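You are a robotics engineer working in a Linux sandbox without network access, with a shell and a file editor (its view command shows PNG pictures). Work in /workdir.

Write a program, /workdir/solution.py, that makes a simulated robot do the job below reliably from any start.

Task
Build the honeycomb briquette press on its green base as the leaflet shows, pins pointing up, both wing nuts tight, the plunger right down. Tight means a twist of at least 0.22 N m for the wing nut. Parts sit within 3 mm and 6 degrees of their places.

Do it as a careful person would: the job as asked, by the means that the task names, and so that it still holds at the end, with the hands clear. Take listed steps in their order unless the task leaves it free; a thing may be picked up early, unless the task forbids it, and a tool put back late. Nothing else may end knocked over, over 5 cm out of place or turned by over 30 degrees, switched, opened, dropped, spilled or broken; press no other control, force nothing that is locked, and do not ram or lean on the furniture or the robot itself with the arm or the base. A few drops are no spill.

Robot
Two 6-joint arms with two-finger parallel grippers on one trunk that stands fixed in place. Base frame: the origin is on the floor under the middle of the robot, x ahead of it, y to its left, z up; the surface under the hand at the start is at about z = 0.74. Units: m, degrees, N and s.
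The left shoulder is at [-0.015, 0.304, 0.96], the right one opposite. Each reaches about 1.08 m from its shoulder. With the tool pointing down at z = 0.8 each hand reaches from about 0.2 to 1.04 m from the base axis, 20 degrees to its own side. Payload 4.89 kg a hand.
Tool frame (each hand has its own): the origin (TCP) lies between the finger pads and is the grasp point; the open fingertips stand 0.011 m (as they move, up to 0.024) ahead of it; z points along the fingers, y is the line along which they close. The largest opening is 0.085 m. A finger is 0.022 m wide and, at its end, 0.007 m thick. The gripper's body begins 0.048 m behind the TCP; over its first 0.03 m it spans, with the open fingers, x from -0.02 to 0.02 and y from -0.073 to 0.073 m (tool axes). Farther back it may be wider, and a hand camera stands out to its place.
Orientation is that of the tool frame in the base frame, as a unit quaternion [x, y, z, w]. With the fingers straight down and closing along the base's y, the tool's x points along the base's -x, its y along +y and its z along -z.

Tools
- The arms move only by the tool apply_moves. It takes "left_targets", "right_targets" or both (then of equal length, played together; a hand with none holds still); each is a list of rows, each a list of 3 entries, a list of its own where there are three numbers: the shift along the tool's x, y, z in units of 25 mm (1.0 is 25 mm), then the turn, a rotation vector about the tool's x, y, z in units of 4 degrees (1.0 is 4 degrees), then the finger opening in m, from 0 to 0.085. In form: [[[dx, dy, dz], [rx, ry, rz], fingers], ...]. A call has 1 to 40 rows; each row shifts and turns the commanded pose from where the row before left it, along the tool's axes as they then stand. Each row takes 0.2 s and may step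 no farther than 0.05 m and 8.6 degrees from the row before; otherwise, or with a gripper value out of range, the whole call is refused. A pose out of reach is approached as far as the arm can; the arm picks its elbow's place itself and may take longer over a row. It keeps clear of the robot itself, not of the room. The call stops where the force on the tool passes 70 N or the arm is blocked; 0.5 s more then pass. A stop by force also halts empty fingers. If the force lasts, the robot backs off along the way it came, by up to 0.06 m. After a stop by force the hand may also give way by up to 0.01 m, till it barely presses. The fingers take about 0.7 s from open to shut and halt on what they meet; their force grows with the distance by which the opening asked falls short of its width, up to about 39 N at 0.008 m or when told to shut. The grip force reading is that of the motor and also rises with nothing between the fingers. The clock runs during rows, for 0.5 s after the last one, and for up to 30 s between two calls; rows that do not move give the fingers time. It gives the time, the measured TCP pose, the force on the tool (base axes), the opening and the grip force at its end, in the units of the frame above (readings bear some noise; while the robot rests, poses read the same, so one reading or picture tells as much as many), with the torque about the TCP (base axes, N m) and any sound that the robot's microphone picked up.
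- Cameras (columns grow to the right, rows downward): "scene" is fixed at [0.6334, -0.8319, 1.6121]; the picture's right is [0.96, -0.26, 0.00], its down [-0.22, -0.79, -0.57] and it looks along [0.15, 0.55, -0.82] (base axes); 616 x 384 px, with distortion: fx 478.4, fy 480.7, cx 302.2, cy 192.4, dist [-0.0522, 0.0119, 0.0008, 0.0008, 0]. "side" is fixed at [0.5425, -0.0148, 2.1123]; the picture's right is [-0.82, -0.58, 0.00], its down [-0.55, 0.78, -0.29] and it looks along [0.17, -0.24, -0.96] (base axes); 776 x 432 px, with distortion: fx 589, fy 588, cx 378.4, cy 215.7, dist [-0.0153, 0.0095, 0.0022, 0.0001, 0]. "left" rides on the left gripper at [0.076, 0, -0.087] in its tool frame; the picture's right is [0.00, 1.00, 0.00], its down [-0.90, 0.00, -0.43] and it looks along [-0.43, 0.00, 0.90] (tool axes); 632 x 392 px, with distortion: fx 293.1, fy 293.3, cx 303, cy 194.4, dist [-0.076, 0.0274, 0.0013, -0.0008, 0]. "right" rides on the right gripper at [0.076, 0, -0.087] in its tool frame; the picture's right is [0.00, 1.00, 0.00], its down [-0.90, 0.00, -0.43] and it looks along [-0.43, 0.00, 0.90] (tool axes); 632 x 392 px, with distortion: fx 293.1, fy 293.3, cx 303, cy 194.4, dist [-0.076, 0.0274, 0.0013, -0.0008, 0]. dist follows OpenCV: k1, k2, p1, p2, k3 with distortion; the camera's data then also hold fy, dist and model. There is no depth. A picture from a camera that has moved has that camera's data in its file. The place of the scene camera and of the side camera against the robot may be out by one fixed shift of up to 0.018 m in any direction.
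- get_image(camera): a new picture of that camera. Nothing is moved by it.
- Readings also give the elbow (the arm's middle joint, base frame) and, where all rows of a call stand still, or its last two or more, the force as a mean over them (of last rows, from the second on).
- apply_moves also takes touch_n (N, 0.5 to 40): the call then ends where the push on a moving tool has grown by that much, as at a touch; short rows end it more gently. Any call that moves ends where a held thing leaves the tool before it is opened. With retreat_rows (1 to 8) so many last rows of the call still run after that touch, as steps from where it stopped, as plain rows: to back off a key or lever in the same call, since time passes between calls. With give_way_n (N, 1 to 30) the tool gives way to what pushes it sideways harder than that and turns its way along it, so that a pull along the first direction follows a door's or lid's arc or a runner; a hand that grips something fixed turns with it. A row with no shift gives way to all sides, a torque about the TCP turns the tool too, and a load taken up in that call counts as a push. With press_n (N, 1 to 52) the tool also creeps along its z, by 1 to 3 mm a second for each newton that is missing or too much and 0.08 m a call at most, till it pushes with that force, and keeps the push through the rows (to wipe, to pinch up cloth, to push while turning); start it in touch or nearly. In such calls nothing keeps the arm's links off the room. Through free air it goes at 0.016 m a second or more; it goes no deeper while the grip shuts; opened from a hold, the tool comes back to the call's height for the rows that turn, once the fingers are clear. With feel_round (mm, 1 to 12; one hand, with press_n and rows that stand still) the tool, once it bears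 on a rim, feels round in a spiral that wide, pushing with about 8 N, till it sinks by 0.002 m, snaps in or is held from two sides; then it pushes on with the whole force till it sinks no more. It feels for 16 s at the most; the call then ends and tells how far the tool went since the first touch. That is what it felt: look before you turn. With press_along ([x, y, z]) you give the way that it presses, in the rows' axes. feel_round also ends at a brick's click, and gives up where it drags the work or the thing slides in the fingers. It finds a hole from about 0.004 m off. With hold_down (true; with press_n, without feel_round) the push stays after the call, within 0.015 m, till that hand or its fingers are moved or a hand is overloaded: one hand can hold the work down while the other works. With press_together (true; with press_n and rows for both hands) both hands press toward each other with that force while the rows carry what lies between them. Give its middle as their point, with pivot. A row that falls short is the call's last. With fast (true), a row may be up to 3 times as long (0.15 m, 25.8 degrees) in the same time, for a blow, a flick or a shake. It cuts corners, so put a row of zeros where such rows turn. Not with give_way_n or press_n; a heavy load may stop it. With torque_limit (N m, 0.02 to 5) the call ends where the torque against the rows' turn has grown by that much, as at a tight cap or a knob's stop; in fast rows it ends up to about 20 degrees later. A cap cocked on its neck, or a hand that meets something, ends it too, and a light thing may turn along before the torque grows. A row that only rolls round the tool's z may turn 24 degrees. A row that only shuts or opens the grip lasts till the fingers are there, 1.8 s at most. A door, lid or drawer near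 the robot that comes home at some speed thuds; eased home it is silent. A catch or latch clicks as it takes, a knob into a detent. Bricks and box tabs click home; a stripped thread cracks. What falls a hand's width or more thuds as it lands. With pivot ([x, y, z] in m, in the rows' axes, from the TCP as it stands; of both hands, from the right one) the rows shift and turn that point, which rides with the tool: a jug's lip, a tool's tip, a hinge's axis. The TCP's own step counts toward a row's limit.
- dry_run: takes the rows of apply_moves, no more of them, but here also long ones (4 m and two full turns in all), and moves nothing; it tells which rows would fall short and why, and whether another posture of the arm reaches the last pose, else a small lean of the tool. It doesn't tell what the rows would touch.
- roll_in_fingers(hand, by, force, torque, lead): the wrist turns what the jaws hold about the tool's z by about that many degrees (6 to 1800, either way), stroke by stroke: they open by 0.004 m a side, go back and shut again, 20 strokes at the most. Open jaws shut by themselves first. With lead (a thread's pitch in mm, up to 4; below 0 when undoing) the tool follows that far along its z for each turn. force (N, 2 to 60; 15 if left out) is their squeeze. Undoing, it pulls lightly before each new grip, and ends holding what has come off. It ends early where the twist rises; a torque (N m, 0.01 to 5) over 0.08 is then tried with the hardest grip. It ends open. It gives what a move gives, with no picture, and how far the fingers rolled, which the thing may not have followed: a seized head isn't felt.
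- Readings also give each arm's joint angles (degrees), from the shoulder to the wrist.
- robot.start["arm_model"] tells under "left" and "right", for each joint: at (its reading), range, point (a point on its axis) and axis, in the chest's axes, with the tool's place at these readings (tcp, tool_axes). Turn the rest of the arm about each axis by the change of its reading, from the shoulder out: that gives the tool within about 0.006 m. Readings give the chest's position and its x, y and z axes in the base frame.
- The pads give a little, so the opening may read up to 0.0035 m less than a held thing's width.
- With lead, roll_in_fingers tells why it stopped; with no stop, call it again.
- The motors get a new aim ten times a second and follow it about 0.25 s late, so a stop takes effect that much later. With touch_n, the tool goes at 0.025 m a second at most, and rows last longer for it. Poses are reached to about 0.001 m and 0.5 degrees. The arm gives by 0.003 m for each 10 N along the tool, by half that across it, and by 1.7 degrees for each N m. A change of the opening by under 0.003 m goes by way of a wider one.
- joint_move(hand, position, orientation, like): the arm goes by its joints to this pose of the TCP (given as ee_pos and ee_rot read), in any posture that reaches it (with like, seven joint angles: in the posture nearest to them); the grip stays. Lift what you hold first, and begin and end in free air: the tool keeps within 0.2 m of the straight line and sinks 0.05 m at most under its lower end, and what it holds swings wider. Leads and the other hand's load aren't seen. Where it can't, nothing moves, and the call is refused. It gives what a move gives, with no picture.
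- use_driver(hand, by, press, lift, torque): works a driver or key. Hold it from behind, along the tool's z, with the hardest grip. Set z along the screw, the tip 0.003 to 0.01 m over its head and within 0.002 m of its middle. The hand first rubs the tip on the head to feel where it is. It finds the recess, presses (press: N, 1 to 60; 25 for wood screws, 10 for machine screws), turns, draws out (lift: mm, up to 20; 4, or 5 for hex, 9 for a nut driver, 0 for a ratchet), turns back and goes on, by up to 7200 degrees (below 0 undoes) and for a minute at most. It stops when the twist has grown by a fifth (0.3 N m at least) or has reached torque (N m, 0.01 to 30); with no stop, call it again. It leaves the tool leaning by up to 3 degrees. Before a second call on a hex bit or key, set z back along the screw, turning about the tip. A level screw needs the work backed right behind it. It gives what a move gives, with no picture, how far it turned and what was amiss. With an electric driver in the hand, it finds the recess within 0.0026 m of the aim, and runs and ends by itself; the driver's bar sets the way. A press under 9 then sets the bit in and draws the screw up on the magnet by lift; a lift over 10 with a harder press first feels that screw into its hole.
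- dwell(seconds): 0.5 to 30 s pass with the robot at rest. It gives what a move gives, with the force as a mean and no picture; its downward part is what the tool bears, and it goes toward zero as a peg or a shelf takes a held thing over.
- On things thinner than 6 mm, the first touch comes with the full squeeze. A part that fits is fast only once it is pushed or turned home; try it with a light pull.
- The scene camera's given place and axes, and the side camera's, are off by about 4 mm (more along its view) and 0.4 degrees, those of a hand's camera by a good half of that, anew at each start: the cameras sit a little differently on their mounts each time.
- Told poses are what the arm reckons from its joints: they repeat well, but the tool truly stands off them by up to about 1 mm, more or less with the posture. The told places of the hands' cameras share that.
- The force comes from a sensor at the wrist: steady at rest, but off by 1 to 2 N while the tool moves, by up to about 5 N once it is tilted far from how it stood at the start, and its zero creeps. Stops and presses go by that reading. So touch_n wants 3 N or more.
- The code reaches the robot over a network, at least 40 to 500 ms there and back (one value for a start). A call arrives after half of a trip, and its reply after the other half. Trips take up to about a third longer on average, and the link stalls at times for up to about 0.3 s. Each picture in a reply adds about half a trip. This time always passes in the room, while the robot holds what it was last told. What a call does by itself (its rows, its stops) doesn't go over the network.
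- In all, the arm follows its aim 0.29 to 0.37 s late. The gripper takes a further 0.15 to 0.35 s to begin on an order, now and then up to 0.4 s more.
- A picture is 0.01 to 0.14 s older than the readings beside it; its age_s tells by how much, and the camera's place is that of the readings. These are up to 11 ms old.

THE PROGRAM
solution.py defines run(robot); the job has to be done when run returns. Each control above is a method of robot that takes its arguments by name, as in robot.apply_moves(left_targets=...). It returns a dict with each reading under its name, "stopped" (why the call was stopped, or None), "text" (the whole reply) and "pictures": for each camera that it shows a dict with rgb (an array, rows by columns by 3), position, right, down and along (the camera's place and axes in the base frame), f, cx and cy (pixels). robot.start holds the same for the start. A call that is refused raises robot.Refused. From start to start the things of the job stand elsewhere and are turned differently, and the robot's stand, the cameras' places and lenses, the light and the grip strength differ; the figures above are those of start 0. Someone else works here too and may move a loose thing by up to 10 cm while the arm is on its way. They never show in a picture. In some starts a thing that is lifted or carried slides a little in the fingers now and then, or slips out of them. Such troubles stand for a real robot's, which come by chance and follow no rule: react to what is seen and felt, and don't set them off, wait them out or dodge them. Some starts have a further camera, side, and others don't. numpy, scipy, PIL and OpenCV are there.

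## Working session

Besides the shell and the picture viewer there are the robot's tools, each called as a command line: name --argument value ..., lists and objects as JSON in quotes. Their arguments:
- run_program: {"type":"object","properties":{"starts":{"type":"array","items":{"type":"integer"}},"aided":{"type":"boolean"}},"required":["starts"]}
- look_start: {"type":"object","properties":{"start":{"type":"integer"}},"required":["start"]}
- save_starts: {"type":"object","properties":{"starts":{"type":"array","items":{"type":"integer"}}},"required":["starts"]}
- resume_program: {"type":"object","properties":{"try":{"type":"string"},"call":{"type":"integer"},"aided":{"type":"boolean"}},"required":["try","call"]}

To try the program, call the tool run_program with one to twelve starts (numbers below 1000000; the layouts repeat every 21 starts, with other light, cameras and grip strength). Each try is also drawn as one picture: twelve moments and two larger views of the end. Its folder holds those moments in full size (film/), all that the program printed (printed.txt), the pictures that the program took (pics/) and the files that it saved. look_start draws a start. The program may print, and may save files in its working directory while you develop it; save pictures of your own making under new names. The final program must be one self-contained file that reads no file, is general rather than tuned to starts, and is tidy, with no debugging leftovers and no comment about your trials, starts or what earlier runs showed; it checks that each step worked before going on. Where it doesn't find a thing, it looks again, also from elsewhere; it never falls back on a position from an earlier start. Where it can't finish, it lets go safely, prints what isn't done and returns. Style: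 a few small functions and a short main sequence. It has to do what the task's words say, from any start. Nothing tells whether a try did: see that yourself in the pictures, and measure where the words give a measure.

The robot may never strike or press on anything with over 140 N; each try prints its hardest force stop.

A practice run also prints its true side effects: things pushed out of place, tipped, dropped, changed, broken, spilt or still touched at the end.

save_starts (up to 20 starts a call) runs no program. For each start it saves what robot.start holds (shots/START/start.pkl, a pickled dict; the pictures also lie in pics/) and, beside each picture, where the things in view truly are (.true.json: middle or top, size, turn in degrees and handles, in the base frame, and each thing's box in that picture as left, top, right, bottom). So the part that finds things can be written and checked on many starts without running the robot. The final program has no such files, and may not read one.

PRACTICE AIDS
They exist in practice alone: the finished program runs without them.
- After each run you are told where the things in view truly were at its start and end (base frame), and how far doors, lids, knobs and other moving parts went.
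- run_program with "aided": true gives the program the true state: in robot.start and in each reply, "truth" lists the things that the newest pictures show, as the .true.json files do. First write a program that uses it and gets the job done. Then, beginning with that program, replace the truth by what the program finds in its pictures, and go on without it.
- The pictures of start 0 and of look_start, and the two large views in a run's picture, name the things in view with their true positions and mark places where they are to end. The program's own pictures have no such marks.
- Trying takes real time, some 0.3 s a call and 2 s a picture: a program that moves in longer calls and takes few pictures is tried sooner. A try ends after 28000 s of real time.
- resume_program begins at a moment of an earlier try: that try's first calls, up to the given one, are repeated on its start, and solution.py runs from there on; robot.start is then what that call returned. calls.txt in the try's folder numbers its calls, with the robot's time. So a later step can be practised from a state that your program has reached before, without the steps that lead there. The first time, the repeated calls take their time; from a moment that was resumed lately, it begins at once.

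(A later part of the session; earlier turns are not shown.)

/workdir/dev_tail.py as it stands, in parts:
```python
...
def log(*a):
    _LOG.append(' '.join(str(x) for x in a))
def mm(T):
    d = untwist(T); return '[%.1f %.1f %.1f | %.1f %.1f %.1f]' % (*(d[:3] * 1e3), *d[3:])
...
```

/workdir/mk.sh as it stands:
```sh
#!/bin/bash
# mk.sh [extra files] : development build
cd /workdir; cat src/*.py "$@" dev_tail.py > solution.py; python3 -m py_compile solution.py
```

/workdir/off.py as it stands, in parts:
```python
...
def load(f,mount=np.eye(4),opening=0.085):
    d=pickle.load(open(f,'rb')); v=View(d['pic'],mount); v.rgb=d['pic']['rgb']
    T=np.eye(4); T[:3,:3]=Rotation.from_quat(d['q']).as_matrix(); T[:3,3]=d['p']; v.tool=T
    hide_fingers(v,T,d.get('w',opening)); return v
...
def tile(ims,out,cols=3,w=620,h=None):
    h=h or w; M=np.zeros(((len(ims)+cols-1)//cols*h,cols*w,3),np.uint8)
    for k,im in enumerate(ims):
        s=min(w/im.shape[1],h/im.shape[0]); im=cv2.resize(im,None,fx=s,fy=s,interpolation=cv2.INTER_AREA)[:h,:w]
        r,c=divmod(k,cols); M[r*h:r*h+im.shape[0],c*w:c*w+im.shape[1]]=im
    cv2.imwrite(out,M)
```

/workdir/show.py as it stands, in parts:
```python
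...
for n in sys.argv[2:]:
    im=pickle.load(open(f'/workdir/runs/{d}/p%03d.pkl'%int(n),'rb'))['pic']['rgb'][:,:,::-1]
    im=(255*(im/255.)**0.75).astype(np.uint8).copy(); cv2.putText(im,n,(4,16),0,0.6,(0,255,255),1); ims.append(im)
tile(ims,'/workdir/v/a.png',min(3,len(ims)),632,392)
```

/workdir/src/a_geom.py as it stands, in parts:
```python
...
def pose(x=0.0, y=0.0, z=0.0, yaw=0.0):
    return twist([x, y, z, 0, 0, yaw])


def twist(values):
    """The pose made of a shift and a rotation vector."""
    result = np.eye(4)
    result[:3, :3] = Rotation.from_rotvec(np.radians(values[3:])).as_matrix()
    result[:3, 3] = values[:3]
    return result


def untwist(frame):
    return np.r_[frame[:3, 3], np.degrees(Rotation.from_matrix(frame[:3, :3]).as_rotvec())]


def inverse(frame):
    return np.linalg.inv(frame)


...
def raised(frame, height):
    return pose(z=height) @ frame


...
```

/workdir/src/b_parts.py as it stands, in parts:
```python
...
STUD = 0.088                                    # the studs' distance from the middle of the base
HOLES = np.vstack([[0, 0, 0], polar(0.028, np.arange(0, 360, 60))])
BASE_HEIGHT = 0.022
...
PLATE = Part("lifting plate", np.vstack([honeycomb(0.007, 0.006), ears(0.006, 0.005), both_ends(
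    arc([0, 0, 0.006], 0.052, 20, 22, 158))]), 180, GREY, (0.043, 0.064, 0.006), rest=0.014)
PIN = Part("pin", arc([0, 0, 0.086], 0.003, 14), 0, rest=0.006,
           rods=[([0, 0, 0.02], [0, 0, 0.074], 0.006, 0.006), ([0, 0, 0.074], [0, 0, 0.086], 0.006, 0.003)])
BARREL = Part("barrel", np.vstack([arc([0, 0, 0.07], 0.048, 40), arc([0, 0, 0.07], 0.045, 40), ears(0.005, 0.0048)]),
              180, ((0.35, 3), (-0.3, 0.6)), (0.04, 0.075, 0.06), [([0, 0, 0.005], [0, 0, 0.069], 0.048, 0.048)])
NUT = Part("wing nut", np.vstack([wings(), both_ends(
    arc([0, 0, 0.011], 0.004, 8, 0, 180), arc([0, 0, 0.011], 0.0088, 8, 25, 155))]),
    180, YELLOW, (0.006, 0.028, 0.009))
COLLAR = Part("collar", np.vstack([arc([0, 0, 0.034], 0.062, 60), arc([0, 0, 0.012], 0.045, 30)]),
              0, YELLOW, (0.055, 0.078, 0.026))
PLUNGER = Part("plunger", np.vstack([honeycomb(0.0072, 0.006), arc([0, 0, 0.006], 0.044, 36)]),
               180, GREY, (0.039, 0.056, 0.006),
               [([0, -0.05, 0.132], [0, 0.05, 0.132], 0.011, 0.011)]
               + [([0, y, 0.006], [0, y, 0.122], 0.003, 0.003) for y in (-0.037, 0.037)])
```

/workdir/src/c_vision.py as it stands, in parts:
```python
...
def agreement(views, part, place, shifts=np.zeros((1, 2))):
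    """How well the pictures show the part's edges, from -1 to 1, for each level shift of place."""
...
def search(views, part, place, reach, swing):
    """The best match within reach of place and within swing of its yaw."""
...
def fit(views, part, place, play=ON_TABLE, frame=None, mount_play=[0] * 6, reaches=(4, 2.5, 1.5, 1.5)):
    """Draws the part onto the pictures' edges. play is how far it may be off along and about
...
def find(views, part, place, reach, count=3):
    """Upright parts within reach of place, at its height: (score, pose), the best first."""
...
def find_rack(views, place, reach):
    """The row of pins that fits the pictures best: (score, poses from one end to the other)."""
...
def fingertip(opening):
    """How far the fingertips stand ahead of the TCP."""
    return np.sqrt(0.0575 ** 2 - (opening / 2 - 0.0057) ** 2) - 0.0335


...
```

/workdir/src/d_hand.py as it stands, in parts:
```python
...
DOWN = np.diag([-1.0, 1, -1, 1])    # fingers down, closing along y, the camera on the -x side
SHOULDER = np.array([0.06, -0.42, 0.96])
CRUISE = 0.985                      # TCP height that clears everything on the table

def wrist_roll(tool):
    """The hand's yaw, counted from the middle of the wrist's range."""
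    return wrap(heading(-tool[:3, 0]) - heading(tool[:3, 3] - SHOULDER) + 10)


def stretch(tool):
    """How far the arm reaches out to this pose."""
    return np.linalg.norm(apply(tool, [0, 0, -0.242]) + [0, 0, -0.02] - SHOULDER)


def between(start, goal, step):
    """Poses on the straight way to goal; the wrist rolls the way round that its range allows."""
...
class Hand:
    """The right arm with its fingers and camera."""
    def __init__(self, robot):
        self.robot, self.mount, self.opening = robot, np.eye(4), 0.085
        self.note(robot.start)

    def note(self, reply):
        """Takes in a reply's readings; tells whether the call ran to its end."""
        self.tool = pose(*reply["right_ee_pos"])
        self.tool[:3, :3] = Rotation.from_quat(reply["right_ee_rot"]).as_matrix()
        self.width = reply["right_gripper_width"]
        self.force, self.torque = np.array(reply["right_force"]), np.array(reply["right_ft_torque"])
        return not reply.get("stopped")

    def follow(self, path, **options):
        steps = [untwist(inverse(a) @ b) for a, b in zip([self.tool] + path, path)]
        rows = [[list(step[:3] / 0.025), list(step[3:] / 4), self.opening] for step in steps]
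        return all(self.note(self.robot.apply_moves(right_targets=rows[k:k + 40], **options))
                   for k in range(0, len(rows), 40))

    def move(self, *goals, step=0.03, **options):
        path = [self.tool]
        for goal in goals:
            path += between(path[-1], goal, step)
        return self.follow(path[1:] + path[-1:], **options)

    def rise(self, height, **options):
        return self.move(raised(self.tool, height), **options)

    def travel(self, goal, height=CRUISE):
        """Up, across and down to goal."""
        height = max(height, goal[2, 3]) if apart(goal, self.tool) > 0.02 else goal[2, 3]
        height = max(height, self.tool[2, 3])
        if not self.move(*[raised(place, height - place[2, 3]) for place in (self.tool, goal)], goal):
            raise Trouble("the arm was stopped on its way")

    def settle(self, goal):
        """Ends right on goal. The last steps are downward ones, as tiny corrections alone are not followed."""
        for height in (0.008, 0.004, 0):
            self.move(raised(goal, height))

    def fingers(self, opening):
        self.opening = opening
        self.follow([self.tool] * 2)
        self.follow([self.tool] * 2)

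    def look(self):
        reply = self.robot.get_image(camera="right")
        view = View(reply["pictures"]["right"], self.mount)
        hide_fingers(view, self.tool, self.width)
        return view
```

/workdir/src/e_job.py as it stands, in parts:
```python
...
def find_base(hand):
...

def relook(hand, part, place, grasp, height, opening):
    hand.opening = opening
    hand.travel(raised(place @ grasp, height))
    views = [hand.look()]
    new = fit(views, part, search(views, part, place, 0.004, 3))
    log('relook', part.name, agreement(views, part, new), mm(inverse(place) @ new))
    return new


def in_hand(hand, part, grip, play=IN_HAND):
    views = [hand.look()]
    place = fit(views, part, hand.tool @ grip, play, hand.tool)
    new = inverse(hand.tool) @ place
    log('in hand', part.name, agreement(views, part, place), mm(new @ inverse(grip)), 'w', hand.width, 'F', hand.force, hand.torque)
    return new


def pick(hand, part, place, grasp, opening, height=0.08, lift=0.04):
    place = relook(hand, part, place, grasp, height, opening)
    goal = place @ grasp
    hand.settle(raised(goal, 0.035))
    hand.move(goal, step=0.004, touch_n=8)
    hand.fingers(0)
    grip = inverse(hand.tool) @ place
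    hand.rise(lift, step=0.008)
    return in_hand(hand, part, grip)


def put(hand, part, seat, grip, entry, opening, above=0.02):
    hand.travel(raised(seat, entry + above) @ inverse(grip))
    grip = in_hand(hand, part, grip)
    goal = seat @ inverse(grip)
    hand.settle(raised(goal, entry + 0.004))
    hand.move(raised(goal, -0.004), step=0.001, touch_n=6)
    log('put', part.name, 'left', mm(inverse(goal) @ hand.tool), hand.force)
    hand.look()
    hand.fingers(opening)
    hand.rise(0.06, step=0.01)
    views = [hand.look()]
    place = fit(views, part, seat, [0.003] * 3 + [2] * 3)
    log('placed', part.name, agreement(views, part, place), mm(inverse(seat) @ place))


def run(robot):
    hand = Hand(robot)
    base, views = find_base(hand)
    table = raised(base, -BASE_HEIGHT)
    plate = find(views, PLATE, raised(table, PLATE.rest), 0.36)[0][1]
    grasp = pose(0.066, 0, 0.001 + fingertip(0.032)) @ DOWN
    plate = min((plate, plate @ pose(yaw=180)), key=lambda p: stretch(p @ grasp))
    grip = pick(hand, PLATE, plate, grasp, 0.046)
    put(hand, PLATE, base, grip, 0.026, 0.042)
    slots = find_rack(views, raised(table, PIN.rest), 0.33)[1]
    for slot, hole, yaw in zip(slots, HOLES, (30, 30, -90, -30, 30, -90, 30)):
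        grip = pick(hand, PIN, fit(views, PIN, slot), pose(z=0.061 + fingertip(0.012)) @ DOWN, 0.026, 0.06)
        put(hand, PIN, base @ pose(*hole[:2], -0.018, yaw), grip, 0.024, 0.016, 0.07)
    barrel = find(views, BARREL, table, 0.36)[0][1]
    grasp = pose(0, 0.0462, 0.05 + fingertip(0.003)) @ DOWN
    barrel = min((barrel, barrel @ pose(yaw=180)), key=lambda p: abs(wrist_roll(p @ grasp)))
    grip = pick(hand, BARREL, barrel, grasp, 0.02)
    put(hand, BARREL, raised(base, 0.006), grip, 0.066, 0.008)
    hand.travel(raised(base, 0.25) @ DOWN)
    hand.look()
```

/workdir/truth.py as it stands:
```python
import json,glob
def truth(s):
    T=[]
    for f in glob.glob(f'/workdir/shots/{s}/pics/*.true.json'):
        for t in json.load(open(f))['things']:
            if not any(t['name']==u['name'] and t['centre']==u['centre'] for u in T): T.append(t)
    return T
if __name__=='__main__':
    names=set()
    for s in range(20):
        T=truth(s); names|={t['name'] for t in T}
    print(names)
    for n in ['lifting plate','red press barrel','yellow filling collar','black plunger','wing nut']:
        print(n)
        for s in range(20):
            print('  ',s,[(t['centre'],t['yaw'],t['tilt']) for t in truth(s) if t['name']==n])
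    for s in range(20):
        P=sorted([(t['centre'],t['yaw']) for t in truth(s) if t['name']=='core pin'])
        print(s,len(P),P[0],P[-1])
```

```bash
cd /workdir && python3 - <<'E'
s=open('src/d_hand.py').read()
s=s.replace('''        self.note(robot.start)

''','''        self.note(robot.start)
        self.aim = self.tool

''')
a=s.index('    def follow('); b=s.index('    def travel(')
s=s[:a]+'''    def follow(self, path, **options):
        """Goes through the poses, a row each. Afterwards the aim takes up any miss beyond the arm's scatter."""
        steps = [untwist(inverse(a) @ b) for a, b in zip([self.aim] + path, path)]
        rows = [[list(step[:3] / 0.025), list(step[3:] / 4), self.opening] for step in steps]
        done = all(self.note(self.robot.apply_moves(right_targets=rows[k:k + 40], **options))
                   for k in range(0, len(rows), 40))
        miss = untwist(inverse(path[-1]) @ self.tool)
        self.aim = path[-1] @ twist(miss - np.clip(miss, -SCATTER, SCATTER)) if done else self.tool
        return done

    def move(self, *goals, step=0.03, **options):
        path = [self.aim]
        for goal in goals:
            path += between(path[-1], goal, step)
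        return self.follow(path[1:] + path[-1:], **options)

    def rise(self, height, **options):
        return self.move(raised(self.aim, height), **options)

'''+s[b:]
s=s.replace('''        self.follow([self.tool] * 2)
        self.follow([self.tool] * 2)
''','''        self.follow([self.aim] * 2)
''')
s=s.replace("CRUISE = 0.985","SCATTER = np.array([0.0003] * 3 + [0.2] * 3)\nCRUISE = 0.985")
open('src/d_hand.py','w').write(s)
s=open('src/e_job.py').read()
a=s.index('def relook('); b=s.index('def in_hand(')
s=s[:a]+'''def relook(hand, part, place):
    views = [hand.look()]
    new = fit(views, part, search(views, part, place, 0.003, 3))
    log('relook', part.name, agreement(views, part, new), mm(inverse(place) @ new))
    return new if agreement(views, part, new)[0] > 0.25 else None


'''+s[b:]
a=s.index('def pick('); b=s.index('def put(')
s=s[:a]+'''def pick(hand, part, place, grasps, opening, height=0.08, lift=0.04, clear=0.03):
    for _ in range(3):
        grasp = grasps(place)
        hand.opening = opening
        hand.travel(raised(place @ grasp, height))
        new = relook(hand, part, place)
        if new is not None:
            hand.settle(raised(new @ grasp, clear))
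            new = relook(hand, part, new)
        if new is not None and hand.move(new @ grasp, step=0.004, touch_n=8):
            break
        hand.rise(0.15)
        place = find([hand.look()], part, place, 0.12)[0][1]
    hand.fingers(0)
    grip = inverse(hand.tool) @ new
    hand.rise(lift, step=0.008)
    return in_hand(hand, part, grip)


'''+s[b:]
a=s.index('def run(')
s=s[:a]+'''def easier(grasp):
    return lambda place: min((grasp, pose(yaw=180) @ grasp), key=lambda g: abs(wrist_roll(place @ g)))


def run(robot):
    hand = Hand(robot)
    base, views = find_base(hand)
    table = raised(base, -BASE_HEIGHT)
    plate = find(views, PLATE, raised(table, PLATE.rest), 0.36)[0][1]
    grasp = pose(0.066, 0, 0.001 + fingertip(0.032)) @ DOWN
    plate = min((plate, plate @ pose(yaw=180)), key=lambda p: stretch(p @ grasp))
    grip = pick(hand, PLATE, plate, lambda p: grasp, 0.046)
    put(hand, PLATE, base, grip, 0.026, 0.042)
    slots = find_rack(views, raised(table, PIN.rest), 0.33)[1]
    for slot, hole, yaw in zip(slots, HOLES, (30, 30, -90, -30, 30, -90, 30)):
        grip = pick(hand, PIN, fit(views, PIN, slot), lambda p: pose(z=0.061 + fingertip(0.012)) @ DOWN, 0.026, 0.06)
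        put(hand, PIN, base @ pose(*hole[:2], -0.014, yaw), grip, 0.02, 0.016, 0.07)
    barrel = find(views, BARREL, table, 0.36)[0][1]
    grip = pick(hand, BARREL, barrel, easier(pose(0, 0.0462, 0.05 + fingertip(0.003)) @ DOWN), 0.02)
    put(hand, BARREL, raised(base, 0.006) @ pose(yaw=0 if inverse(grip)[1, 3] > 0 else 180), grip, 0.066, 0.008)
    hand.travel(raised(base, 0.25) @ DOWN)
    hand.look()
    for score, place in find(views, NUT, table, 0.36, 12)[:2]: log('nut', score, untwist(place))
    for part in (COLLAR, PLUNGER): log(part.name, untwist(find(views, part, table, 0.36)[0][1]))
'''
open('src/e_job.py','w').write(s)
E
./mk.sh
```

```text
(no output)
```

run_program --starts '[0]'

```text
start 0: the program ran to its end; ended at 373 s after 203 calls; force stops 0; side effects: none; picture: runs/008_start0/film.png
truly, at the start (base frame, m): lifting plate middle [0.904, -0.194, 0.757], turned -49.0 degrees; core pin middle [0.737, -0.202, 0.789], turned -121.0 degrees; core pin middle [0.72, -0.23, 0.789], turned -121.0 degrees; core pin middle [0.704, -0.258, 0.789], turned -121.0 degrees; core pin middle [0.688, -0.285, 0.789], turned -121.0 degrees; core pin middle [0.672, -0.313, 0.789], turned -121.0 degrees; core pin middle [0.655, -0.34, 0.789], turned -121.0 degrees; core pin middle [0.639, -0.368, 0.789], turned -121.0 degrees; red press barrel middle [0.568, -0.453, 0.775], turned -41.0 degrees; yellow filling collar middle [1.022, -0.346, 0.757], turned -137.0 degrees; black plunger middle [0.756, -0.549, 0.811], turned -155.0 degrees; wing nut middle [0.887, -0.553, 0.752], turned -119.0 degrees; wing nut middle [0.832, -0.473, 0.752], turned -66.0 degrees; red geared roller middle [0.409, -0.523, 0.769], turned -45.0 degrees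; white geared roller middle [0.472, -0.57, 0.769], turned 135.0 degrees; roller cradle middle [0.441, -0.546, 0.746], turned -135.0 degrees
truly, at the end (base frame, m): lifting plate middle [0.813, -0.374, 0.765], turned -135.0 degrees; core pin middle [0.84, -0.381, 0.791], turned -107.0 degrees; core pin middle [0.821, -0.402, 0.791], turned 118.0 degrees; core pin middle [0.794, -0.394, 0.791], turned -106.0 degrees; core pin middle [0.786, -0.367, 0.791], turned -166.0 degrees; core pin middle [0.806, -0.347, 0.791], turned 134.0 degrees; core pin middle [0.833, -0.354, 0.791], turned -105.0 degrees; core pin middle [0.814, -0.374, 0.791], turned -106.0 degrees; red press barrel middle [0.813, -0.375, 0.803], turned 45.0 degrees; yellow filling collar middle [1.022, -0.346, 0.757], turned -137.0 degrees; black plunger middle [0.756, -0.549, 0.811], turned -155.0 degrees; wing nut middle [0.887, -0.553, 0.752], turned -119.0 degrees; wing nut middle [0.832, -0.473, 0.752], turned -66.0 degrees; pin block middle [0.688, -0.285, 0.752], turned -121.0 degrees; plate rest middle [0.904, -0.194, 0.747], turned -139.0 degrees; press leaflet middle [1.063, -0.581, 0.873], turned -133.0 degrees
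```

```bash
cd /workdir; grep -v '^  #' runs/008_start0/log.txt | cut -c1-150 | grep -v 'pin '; grep 'put pin' runs/008_start0/log.txt;  tail -36 runs/008_start0/log.txt | cut -c1-200
```

```text
base [ 0.8128 -0.3746  0.7623  0.      0.     44.9838] [-0.      0.0002  0.0001  0.0778 -0.0232  0.2018]
relook lifting plate [0.9183] [0.3 -0.2 -0.0 | 0.0 0.0 -0.0]
relook lifting plate [0.9161] [-0.2 0.1 -0.0 | 0.0 0.0 -0.0]
in hand lifting plate [0.7782] [0.0 0.2 -0.3 | -0.2 -0.2 0.1] w 0.0319 F [ 0.   0.1 -2. ] [ 0.07  0.06 -0.01]
in hand lifting plate [0.878] [0.6 -0.1 0.3 | 0.1 -0.0 -0.0] w 0.0319 F [-0.4  0.2 -1. ] [ 0.04 -0.14  0.03]
put lifting plate left [-0.1 -0.2 -0.2 | 0.1 -0.0 0.0] [ 0.  -0.5  0.1]
placed lifting plate [0.8704] [0.0 -0.4 -0.3 | -0.2 -0.5 0.0]
relook barrel [0.8389] [0.7 0.5 0.0 | 0.0 0.0 -0.0]
relook barrel [0.8296] [0.0 0.1 0.0 | 0.0 0.0 -0.0]
in hand barrel [0.8247] [-0.3 0.7 0.2 | -0.4 0.1 0.4] w 0.0042 F [-0.1  0.4 -6.2] [ 0.15 -0.19 -0.02]
in hand barrel [0.8002] [-0.1 0.4 0.0 | -0.2 0.0 0.1] w 0.0042 F [-0.9 -0.1 -6.2] [0.18 0.04 0.02]
put barrel left [-0.1 -0.6 -3.9 | 0.2 0.1 0.1] [-0.8  0.3 -4.8]
placed barrel [0.7936] [-0.4 -0.3 -0.5 | -0.1 0.2 -0.3]
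nut 0.721758955899641 [  0.8313  -0.4727   0.7403   0.       0.     -66.8752]
nut 0.6717280642933038 [ 0.8865 -0.5531  0.7403  0.      0.     59.3156]
collar [ 1.0216 -0.3469  0.7403  0.      0.      0.1568]
plunger [ 0.755  -0.5494  0.7403  0.      0.     24.565 ]
put pin left [-0.0 -0.1 0.1 | 0.1 -0.2 0.0] [-0.3 -0.5  0.4]
put pin left [0.2 -0.1 0.2 | -0.1 0.2 -0.2] [-0.3 -0.3  1. ]
put pin left [0.2 0.2 0.2 | 0.2 -0.1 -0.1] [-0.4 -0.2  0.6]
put pin left [0.1 0.1 0.2 | -0.1 0.0 0.0] [ 0.8 -0.3  1.7]
put pin left [-0.1 -0.1 0.1 | 0.2 -0.0 0.2] [-0.2  0.   0.9]
put pin left [0.1 0.4 -0.2 | 0.1 -0.2 0.2] [-0.3  0.3  0.6]
put pin left [0.1 -0.2 -0.2 | -0.0 0.2 -0.3] [ 0.1 -0.2  0.6]
  #179 apply 8  t322.0 [0.8396, -0.3815, 0.8928] F [-0.2, 0.1, -0.7] T [-0.04, -0.02, -0.01] w 0.0156 0.0 q6 -81.7 
  #180 picture
placed pin [0.3705] [0.4 -0.1 0.9 | 0.1 0.5 0.1]
  #181 apply 24  t329.9 [0.597, -0.4183, 0.8944] F [0.0, 0.3, -0.1] T [-0.07, -0.01, -0.01] w 0.0198 0.0 q6 26.1 
  #182 picture
relook barrel [0.8389] [0.7 0.5 0.0 | 0.0 0.0 -0.0]
  #183 apply 3  t331.6 [0.5985, -0.4179, 0.853] F [0.0, 0.3, 0.2] T [-0.06, 0.0, 0.0] w 0.0198 0.1 q6 26.9 
  #184 apply 2  t332.8 [0.5984, -0.4179, 0.8477] F [0.0, 0.2, 0.3] T [-0.03, -0.01, 0.0] w 0.0198 0.0 q6 26.9 
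  #185 apply 2  t334.0 [0.5985, -0.4179, 0.8439] F [-0.3, 0.1, -0.2] T [-0.03, -0.05, 0.01] w 0.0198 0.0 q6 26.9 
  #186 picture
relook barrel [0.8296] [0.0 0.1 0.0 | 0.0 0.0 -0.0]
  #187 apply 9 {'touch_n': 8} t336.9 [0.5988, -0.4179, 0.8146] F [-0.3, 0.0, 0.0] T [-0.02, -0.04, 0.0] w 0.0198 0.1 q6 26.9 
  #188 apply 2  t338.5 [0.5988, -0.418, 0.8147] F [-0.1, -0.4, -0.4] T [-0.06, -0.02, 0.08] w 0.0042 36.0 q6 26.8 
  #189 apply 7  t340.7 [0.5983, -0.4183, 0.8546] F [-0.1, 0.4, -6.2] T [0.15, -0.19, -0.02] w 0.0042 36.2 q6 26.7 
  #190 picture
in hand barrel [0.8247] [-0.3 0.7 0.2 | -0.4 0.1 0.4] w 0.0042 F [-0.1  0.4 -6.2] [ 0.15 -0.19 -0.02]
  #191 apply 19  t345.8 [0.7805, -0.3422, 0.9288] F [-0.9, -0.1, -6.2] T [0.18, 0.04, 0.02] w 0.0042 35.7 q6 -49.4 
  #192 picture
in hand barrel [0.8002] [-0.1 0.4 0.0 | -0.2 0.0 0.1] w 0.0042 F [-0.9 -0.1 -6.2] [0.18 0.04 0.02]
  #193 apply 2  t347.3 [0.7805, -0.3435, 0.9206] F [-0.5, 0.6, -5.5] T [0.09, 0.1, 0.0] w 0.0042 36.5 q6 -49.8 
  #194 apply 2  t348.5 [0.7804, -0.3423, 0.9163] F [-0.3, 0.1, -5.5] T [0.17, 0.13, 0.01] w 0.0042 36.0 q6 -49.7 
  #195 apply 2  t349.7 [0.7806, -0.3423, 0.9123] F [-0.6, -0.1, -5.8] T [0.19, 0.1, 0.0] w 0.0042 36.5 q6 -49.7 
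  #196 apply 40 {'touch_n': 6} t358.6 [0.7809, -0.3431, 0.873] F [-0.2, 0.1, -5.4] T [0.15, 0.14, 0.0] w 0.0042 36.2 q6 -49.7 
  #197 apply 35 {'touch_n': 6} t365.3 [0.7809, -0.343, 0.8468] F [-0.8, 0.3, -4.8] T [0.1, 0.02, -0.05] w 0.0042 36.4 q6 -49.7 stopped in row 31 (right hand): the force on the tool changed by as much 
put barrel left [-0.1 -0.6 -3.9 | 0.2 0.1 0.1] [-0.8  0.3 -4.8]
  #198 picture
  #199 apply 2  t367.5 [0.7818, -0.3431, 0.8467] F [-0.1, 0.2, -0.4] T [-0.04, -0.03, -0.01] w 0.008 0.0 q6 -49.7 
  #200 apply 8  t369.9 [0.7816, -0.3434, 0.9066] F [-0.6, -0.3, -0.7] T [0.02, -0.09, -0.02] w 0.008 0.0 q6 -49.8 
  #201 picture
placed barrel [0.7936] [-0.4 -0.3 -0.5 | -0.1 0.2 -0.3]
  #202 apply 8  t372.6 [0.8127, -0.3749, 1.0122] F [-0.1, 0.3, -0.3] T [-0.05, -0.03, 0.01] w 0.008 0.0 q6 -51.8 
  #203 picture
nut 0.721758955899641 [  0.8313  -0.4727   0.7403   0.       0.     -66.8752]
nut 0.6717280642933038 [ 0.8865 -0.5531  0.7403  0.      0.     59.3156]
collar [ 1.0216 -0.3469  0.7403  0.      0.      0.1568]
plunger [ 0.755  -0.5494  0.7403  0.      0.     24.565 ]
```

```bash
cd /workdir && cat > x2.py <<'E'
def run(robot):
    hand = Hand(robot); hand.mount = twist([0, 0.0002, 0.0001, 0.0778, -0.0232, 0.2018])
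    base = pose(0.8128, -0.3746, 0.7623, 44.98)
    nut = pose(0.8865, -0.5531, 0.7403, 59.3)
    grasp = pose(z=0.0135 + fingertip(0.0035)) @ DOWN
    grip = pick(hand, NUT, nut, lambda p: pose(yaw=180) @ grasp, 0.014, clear=0.02)
    seat = base @ pose(STUD, 0, 0.011, 90)
    hand.travel(raised(seat, 0.04) @ inverse(grip))
    grip = in_hand(hand, NUT, grip)
    goal = seat @ inverse(grip)
    hand.settle(raised(goal, 0.02))
    hand.look()
    hand.move(goal, step=0.001, touch_n=4)
    log('on stud', mm(inverse(goal) @ hand.tool))
    hand.look()
    for k in range(3):
        hand.move(hand.aim @ pose(yaw=60), torque_limit=0.3, press_n=3)
        log('turned', mm(inverse(goal) @ hand.tool)); hand.look()
    for k in range(4):
        hand.fingers(0.008); hand.rise(0.014); hand.look()
        hand.move(hand.aim @ pose(yaw=-90), hand.aim @ pose(yaw=-179.9)); hand.rise(-0.014, step=0.003, touch_n=4)
        hand.fingers(0)
        hand.move(hand.aim @ pose(yaw=90), hand.aim @ pose(yaw=179.9), torque_limit=0.3, press_n=3)
        log('turned', mm(inverse(goal) @ hand.tool))
    hand.look()
    hand.fingers(0.008); hand.rise(0.05); hand.look()
E
./mk.sh x2.py
```

```text
(no output)
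```

resume_program --try "008_start0" --call 203

```text
start 0: the program ran to its end; ended at 538 s after 64 calls; force stops 0; side effects: hm nut is still touched; picture: runs/009_start0/film.png
truly, at the start (base frame, m): lifting plate middle [0.904, -0.194, 0.757], turned -49.0 degrees; core pin middle [0.737, -0.202, 0.789], turned -121.0 degrees; core pin middle [0.72, -0.23, 0.789], turned -121.0 degrees; core pin middle [0.704, -0.258, 0.789], turned -121.0 degrees; core pin middle [0.688, -0.285, 0.789], turned -121.0 degrees; core pin middle [0.672, -0.313, 0.789], turned -121.0 degrees; core pin middle [0.655, -0.34, 0.789], turned -121.0 degrees; core pin middle [0.639, -0.368, 0.789], turned -121.0 degrees; red press barrel middle [0.568, -0.453, 0.775], turned -41.0 degrees; yellow filling collar middle [1.022, -0.346, 0.757], turned -137.0 degrees; black plunger middle [0.756, -0.549, 0.811], turned -155.0 degrees; wing nut middle [0.887, -0.553, 0.752], turned -119.0 degrees; wing nut middle [0.832, -0.473, 0.752], turned -66.0 degrees; red geared roller middle [0.409, -0.523, 0.769], turned -45.0 degrees; white geared roller middle [0.472, -0.57, 0.769], turned 135.0 degrees; roller cradle middle [0.441, -0.546, 0.746], turned -135.0 degrees
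truly, at the end (base frame, m): lifting plate middle [0.813, -0.374, 0.765], turned -135.0 degrees; core pin middle [0.84, -0.381, 0.791], turned -107.0 degrees; core pin middle [0.821, -0.402, 0.791], turned 118.0 degrees; core pin middle [0.794, -0.394, 0.791], turned -106.0 degrees; core pin middle [0.786, -0.367, 0.791], turned -166.0 degrees; core pin middle [0.806, -0.347, 0.791], turned 134.0 degrees; core pin middle [0.833, -0.354, 0.791], turned -105.0 degrees; core pin middle [0.814, -0.374, 0.791], turned -106.0 degrees; red press barrel middle [0.813, -0.375, 0.803], turned 45.0 degrees; yellow filling collar middle [1.022, -0.346, 0.757], turned -137.0 degrees; black plunger middle [0.756, -0.549, 0.811], turned -155.0 degrees; wing nut middle [0.876, -0.312, 0.84], turned -137.0 degrees; wing nut middle [0.832, -0.473, 0.752], turned -66.0 degrees; plate rest middle [0.904, -0.194, 0.747], turned -139.0 degrees; pin block middle [0.688, -0.285, 0.752], turned -121.0 degrees; press leaflet middle [1.063, -0.581, 0.873], turned -133.0 degrees
```

```bash
cd /workdir; cat runs/009_start0/log.txt | cut -c1-280
```

```text
  #1 apply 29  t379.9 [0.8868, -0.5534, 0.857] F [-0.2, -0.2, -0.2] T [0.01, -0.04, 0.01] w 0.0141 0.0 q6 102.5 
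  #2 picture
relook wing nut [0.5967] [-0.0 -0.2 0.0 | 0.0 0.0 0.8]
  #3 apply 3  t381.6 [0.8867, -0.5534, 0.8053] F [0.3, 0.1, -0.4] T [-0.03, 0.02, 0.0] w 0.0141 0.0 q6 101.3 
  #4 apply 2  t382.8 [0.8871, -0.5538, 0.8015] F [-0.2, -0.1, 0.1] T [0.0, -0.05, 0.01] w 0.0141 0.0 q6 101.3 
  #5 apply 2  t384.0 [0.8871, -0.5525, 0.7975] F [-0.5, -0.5, 0.2] T [0.05, -0.08, 0.01] w 0.0141 0.1 q6 101.4 
  #6 picture
relook wing nut [0.6593] [0.1 -0.3 0.0 | 0.0 0.0 -0.0]
  #7 apply 7 {'touch_n': 8} t386.5 [0.8868, -0.5536, 0.7774] F [-0.4, 0.2, 0.1] T [-0.03, -0.08, 0.0] w 0.0141 0.0 q6 101.3 
  #8 apply 2  t388.1 [0.8868, -0.5536, 0.7774] F [-0.3, 0.0, 0.3] T [-0.03, -0.06, 0.02] w 0.0046 36.3 q6 101.3 
  #9 apply 7  t390.3 [0.8868, -0.5536, 0.8182] F [-0.5, 0.2, -0.9] T [-0.05, -0.09, -0.03] w 0.0046 35.6 q6 101.3 
  #10 picture
in hand wing nut [0.1174] [-0.5 -0.1 -0.1 | 0.0 -0.1 -0.0] w 0.0046 F [-0.5  0.2 -0.9] [-0.05 -0.09 -0.03]
  #11 apply 22  t395.8 [0.8744, -0.3127, 0.8506] F [-0.2, 0.2, -0.3] T [-0.04, -0.05, 0.0] w 0.0046 35.7 q6 43.0 
  #12 picture
in hand wing nut [0.0574] [0.1 -0.3 0.0 | 0.2 0.4 -0.1] w 0.0046 F [-0.2  0.2 -0.3] [-0.04 -0.05  0.  ]
  #13 apply 2  t397.3 [0.8756, -0.312, 0.8387] F [-0.3, 0.0, -0.8] T [-0.03, -0.05, 0.0] w 0.0046 36.2 q6 43.2 
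  #14 apply 2  t398.5 [0.8757, -0.3122, 0.8347] F [-0.3, 0.1, -0.7] T [-0.04, -0.06, 0.0] w 0.0046 36.2 q6 43.2 
  #15 apply 2  t399.8 [0.8756, -0.3122, 0.8307] F [-0.6, -0.2, -0.5] T [0.01, -0.1, 0.0] w 0.0046 36.3 q6 43.2 
  #16 picture
  #17 apply 22 {'touch_n': 4} t403.5 [0.8762, -0.3126, 0.8182] F [-0.2, -0.5, 0.5] T [-0.01, -0.08, 0.01] w 0.0046 35.3 q6 43.2 stopped in row 14 (right hand): the force on the tool changed by as much as was asked; the commanded pose now lies on the row's line, as far along as th
on stud [-0.9 0.3 -7.8 | 0.2 -0.0 0.1]
  #18 picture
  #19 apply 9 {'torque_limit': 0.3, 'press_n': 3} t406.4 [0.8757, -0.3128, 0.818] F [-0.4, -0.4, 2.5] T [0.01, -0.05, 0.03] w 0.0046 35.9 q6 103.0 
turned [-0.7 -0.2 -7.6 | -0.1 -0.1 60.0]
  #20 picture
  #21 apply 9 {'torque_limit': 0.3, 'press_n': 3} t409.3 [0.8756, -0.3123, 0.8177] F [-0.2, -0.3, 2.4] T [0.02, -0.04, 0.04] w 0.0046 36.0 q6 163.1 
turned [-0.3 0.0 -7.3 | 0.1 -0.0 120.0]
  #22 picture
  #23 apply 39 {'torque_limit': 0.3, 'press_n': 3} t418.2 [0.8755, -0.3116, 0.818] F [0.5, 0.1, 2.8] T [-0.02, 0.0, 0.0] w 0.0046 35.4 q6 -137.0 
turned [0.3 0.5 -7.6 | 0.1 -0.5 179.9]
  #24 picture
  #25 apply 2  t420.3 [0.8755, -0.3128, 0.8173] F [-0.3, 0.1, -0.2] T [-0.04, -0.07, -0.01] w 0.008 0.0 q6 -136.7 
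  #26 apply 2  t421.6 [0.8753, -0.3128, 0.8305] F [0.0, 0.1, -0.5] T [-0.03, -0.02, -0.02] w 0.008 0.0 q6 -136.7 
  #27 picture
  #28 apply 40  t430.6 [0.8753, -0.3121, 0.8305] F [0.0, 0.4, -0.2] T [-0.09, -0.02, -0.01] w 0.008 0.1 q6 88.3 
  #29 apply 7  t432.9 [0.8754, -0.3121, 0.8306] F [-0.2, 0.3, -0.1] T [-0.06, -0.06, 0.0] w 0.008 0.1 q6 43.4 
  #30 apply 6 {'touch_n': 4} t434.9 [0.8753, -0.3118, 0.817] F [-0.1, 0.1, 0.0] T [-0.03, -0.02, 0.01] w 0.008 0.0 q6 43.5 
  #31 apply 2  t436.5 [0.8753, -0.3118, 0.817] F [0.0, 0.4, 0.0] T [-0.07, -0.02, 0.0] w 0.0046 35.6 q6 43.5 
  #32 apply 40 {'torque_limit': 0.3, 'press_n': 3} t445.3 [0.8759, -0.3125, 0.817] F [-1.3, -0.6, 4.3] T [-0.06, -0.08, -0.02] w 0.0046 35.2 q6 -89.1 
  #33 apply 7 {'torque_limit': 0.3, 'press_n': 3} t447.5 [0.8757, -0.3125, 0.8171] F [1.2, -0.6, 3.9] T [-0.01, -0.02, -0.01] w 0.0046 35.5 q6 -136.7 
turned [-0.5 -0.0 -6.7 | 0.7 -0.0 -179.9]
  #34 apply 2  t449.8 [0.8758, -0.3125, 0.8171] F [-0.5, -0.1, -0.3] T [-0.03, -0.09, -0.01] w 0.008 0.1 q6 -136.7 
  #35 apply 2  t451.0 [0.8757, -0.3126, 0.8294] F [-0.2, 0.1, -0.9] T [-0.04, -0.06, 0.0] w 0.008 0.1 q6 -136.7 
  #36 picture
  #37 apply 40  t460.1 [0.8758, -0.3123, 0.8295] F [-0.6, -0.2, 0.2] T [0.01, -0.11, 0.0] w 0.008 0.0 q6 88.4 
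  #38 apply 7  t462.4 [0.8759, -0.3123, 0.8297] F [-0.3, 0.4, -0.6] T [-0.09, -0.07, -0.01] w 0.008 0.1 q6 43.6 
  #39 apply 6 {'touch_n': 4} t464.4 [0.8756, -0.3123, 0.8158] F [0.0, 0.1, 2.1] T [-0.06, -0.03, -0.02] w 0.008 0.2 q6 43.6 
  #40 apply 2  t466.0 [0.8755, -0.3124, 0.8157] F [-0.7, -0.2, 3.0] T [-0.09, -0.02, -0.02] w 0.0046 34.8 q6 43.6 
  #41 apply 40 {'torque_limit': 0.3, 'press_n': 3} t474.8 [0.8755, -0.312, 0.8157] F [0.0, -0.1, 2.6] T [-0.02, -0.05, -0.02] w 0.0046 35.7 q6 -89.0 
  #42 apply 7 {'torque_limit': 0.3, 'press_n': 3} t477.0 [0.8754, -0.3122, 0.8157] F [0.0, 0.1, 2.4] T [-0.02, -0.03, 0.0] w 0.0046 35.3 q6 -136.5 
turned [-0.1 -0.0 -5.3 | 0.0 0.3 -179.7]
  #43 apply 2  t478.9 [0.8752, -0.3125, 0.8157] F [-1.1, -1.0, 4.5] T [-0.02, 0.02, -0.01] w 0.0076 0.1 q6 -136.6 
  #44 apply 2  t480.1 [0.8758, -0.3124, 0.8282] F [-0.2, -0.1, -0.7] T [-0.02, -0.04, -0.02] w 0.008 0.1 q6 -136.5 
  #45 picture
  #46 apply 40  t489.2 [0.8758, -0.3123, 0.8286] F [-0.6, 0.1, 1.8] T [-0.06, -0.07, -0.02] w 0.008 0.3 q6 88.4 
  #47 apply 7  t491.4 [0.8754, -0.3122, 0.829] F [-0.7, 0.1, 2.5] T [-0.06, -0.1, -0.04] w 0.008 0.9 q6 43.6 
  #48 apply 6 {'touch_n': 4} t492.6 [0.8754, -0.3122, 0.829] F [-0.6, 0.2, 1.1] T [-0.08, -0.12, 0.0] w 0.008 0.1 q6 43.6 stopped in row 3 (right hand): the force on the tool changed by as much as was asked; the commanded pose now lies on the row's line, as far along as the tool 
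  #49 apply 2  t494.3 [0.8754, -0.3122, 0.829] F [-0.7, 0.1, -0.3] T [-0.05, -0.12, 0.0] w 0.0 8.8 q6 43.7 
  #50 apply 40 {'torque_limit': 0.3, 'press_n': 3} t503.1 [0.8751, -0.3128, 0.8218] F [0.2, -0.1, 2.5] T [0.01, -0.07, -0.01] w 0.0 28.8 q6 -88.9 
  #51 apply 7 {'torque_limit': 0.3, 'press_n': 3} t505.3 [0.8752, -0.3128, 0.8218] F [-0.1, 0.5, 2.9] T [-0.03, -0.08, -0.01] w 0.0 28.9 q6 -136.6 
turned [-0.4 -0.6 -11.4 | 0.0 -0.1 -179.7]
  #52 apply 2  t507.2 [0.8757, -0.3124, 0.8224] F [-0.3, 0.3, 4.6] T [-0.01, -0.02, -0.01] w 0.0076 0.1 q6 -136.8 
  #53 apply 2  t508.4 [0.8758, -0.3126, 0.8346] F [-0.8, 0.2, -0.8] T [-0.05, -0.14, 0.0] w 0.008 0.1 q6 -136.6 
  #54 picture
  #55 apply 40  t517.5 [0.8759, -0.3124, 0.8342] F [-0.3, 0.2, -0.2] T [-0.06, -0.07, 0.0] w 0.008 0.0 q6 88.5 
  #56 apply 7  t519.7 [0.8759, -0.3123, 0.8342] F [-0.3, 0.0, -0.7] T [-0.03, -0.07, -0.01] w 0.008 0.0 q6 43.6 
  #57 apply 6 {'touch_n': 4} t521.6 [0.8761, -0.312, 0.8232] F [-0.4, 0.1, 0.8] T [-0.05, -0.07, 0.0] w 0.0076 0.0 q6 43.6 stopped in row 6 (right hand): the force on the tool changed by as much as was asked; the commanded pose now lies on the row's line, as far along as the tool
  #58 apply 2  t523.4 [0.8761, -0.312, 0.8232] F [-0.3, 0.2, 0.5] T [-0.05, -0.05, 0.01] w 0.0 10.7 q6 43.7 
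  #59 apply 40 {'torque_limit': 0.3, 'press_n': 3} t532.2 [0.8757, -0.3121, 0.8215] F [-0.1, 0.5, 2.9] T [-0.08, -0.04, -0.01] w 0.0 29.3 q6 -88.8 
  #60 apply 7 {'torque_limit': 0.3, 'press_n': 3} t534.5 [0.8755, -0.312, 0.8215] F [-0.2, 0.3, 2.9] T [-0.07, -0.06, -0.01] w 0.0 28.4 q6 -136.3 
turned [-0.0 0.2 -11.1 | -0.1 -0.1 -179.4]
  #61 picture
  #62 apply 2  t536.6 [0.8756, -0.3119, 0.822] F [0.2, 0.2, 3.7] T [-0.05, -0.06, -0.02] w 0.0076 0.1 q6 -136.4 
  #63 apply 3  t538.0 [0.8765, -0.312, 0.8703] F [-0.5, 0.4, -0.9] T [-0.09, -0.11, -0.01] w 0.0076 0.1 q6 -136.3 
  #64 picture
```

```bash
cd /workdir && cat > zoom.py <<'E'
import sys,pickle,cv2,numpy as np
from off import tile
d=sys.argv[1]; x0,y0,x1,y1=map(int,sys.argv[2].split(',')); ims=[]
for n in sys.argv[3:]:
    im=pickle.load(open(f'/workdir/runs/{d}/p%03d.pkl'%int(n),'rb'))['pic']['rgb'][y0:y1,x0:x1,::-1]
    s=400/im.shape[1]; im=cv2.resize((255*(im/255.)**0.7).astype(np.uint8),None,fx=s,fy=s,interpolation=cv2.INTER_CUBIC); cv2.putText(im,n,(4,16),0,0.6,(0,255,255),1); ims.append(im)
tile(ims,'/workdir/v/a.png',min(4,len(ims)),400,ims[0].shape[0])
E
python3 zoom.py 009_start0 220,150,390,330 6 10 12 16 18 20 22 24 27 36 45 64
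```

```text
(no output)
```

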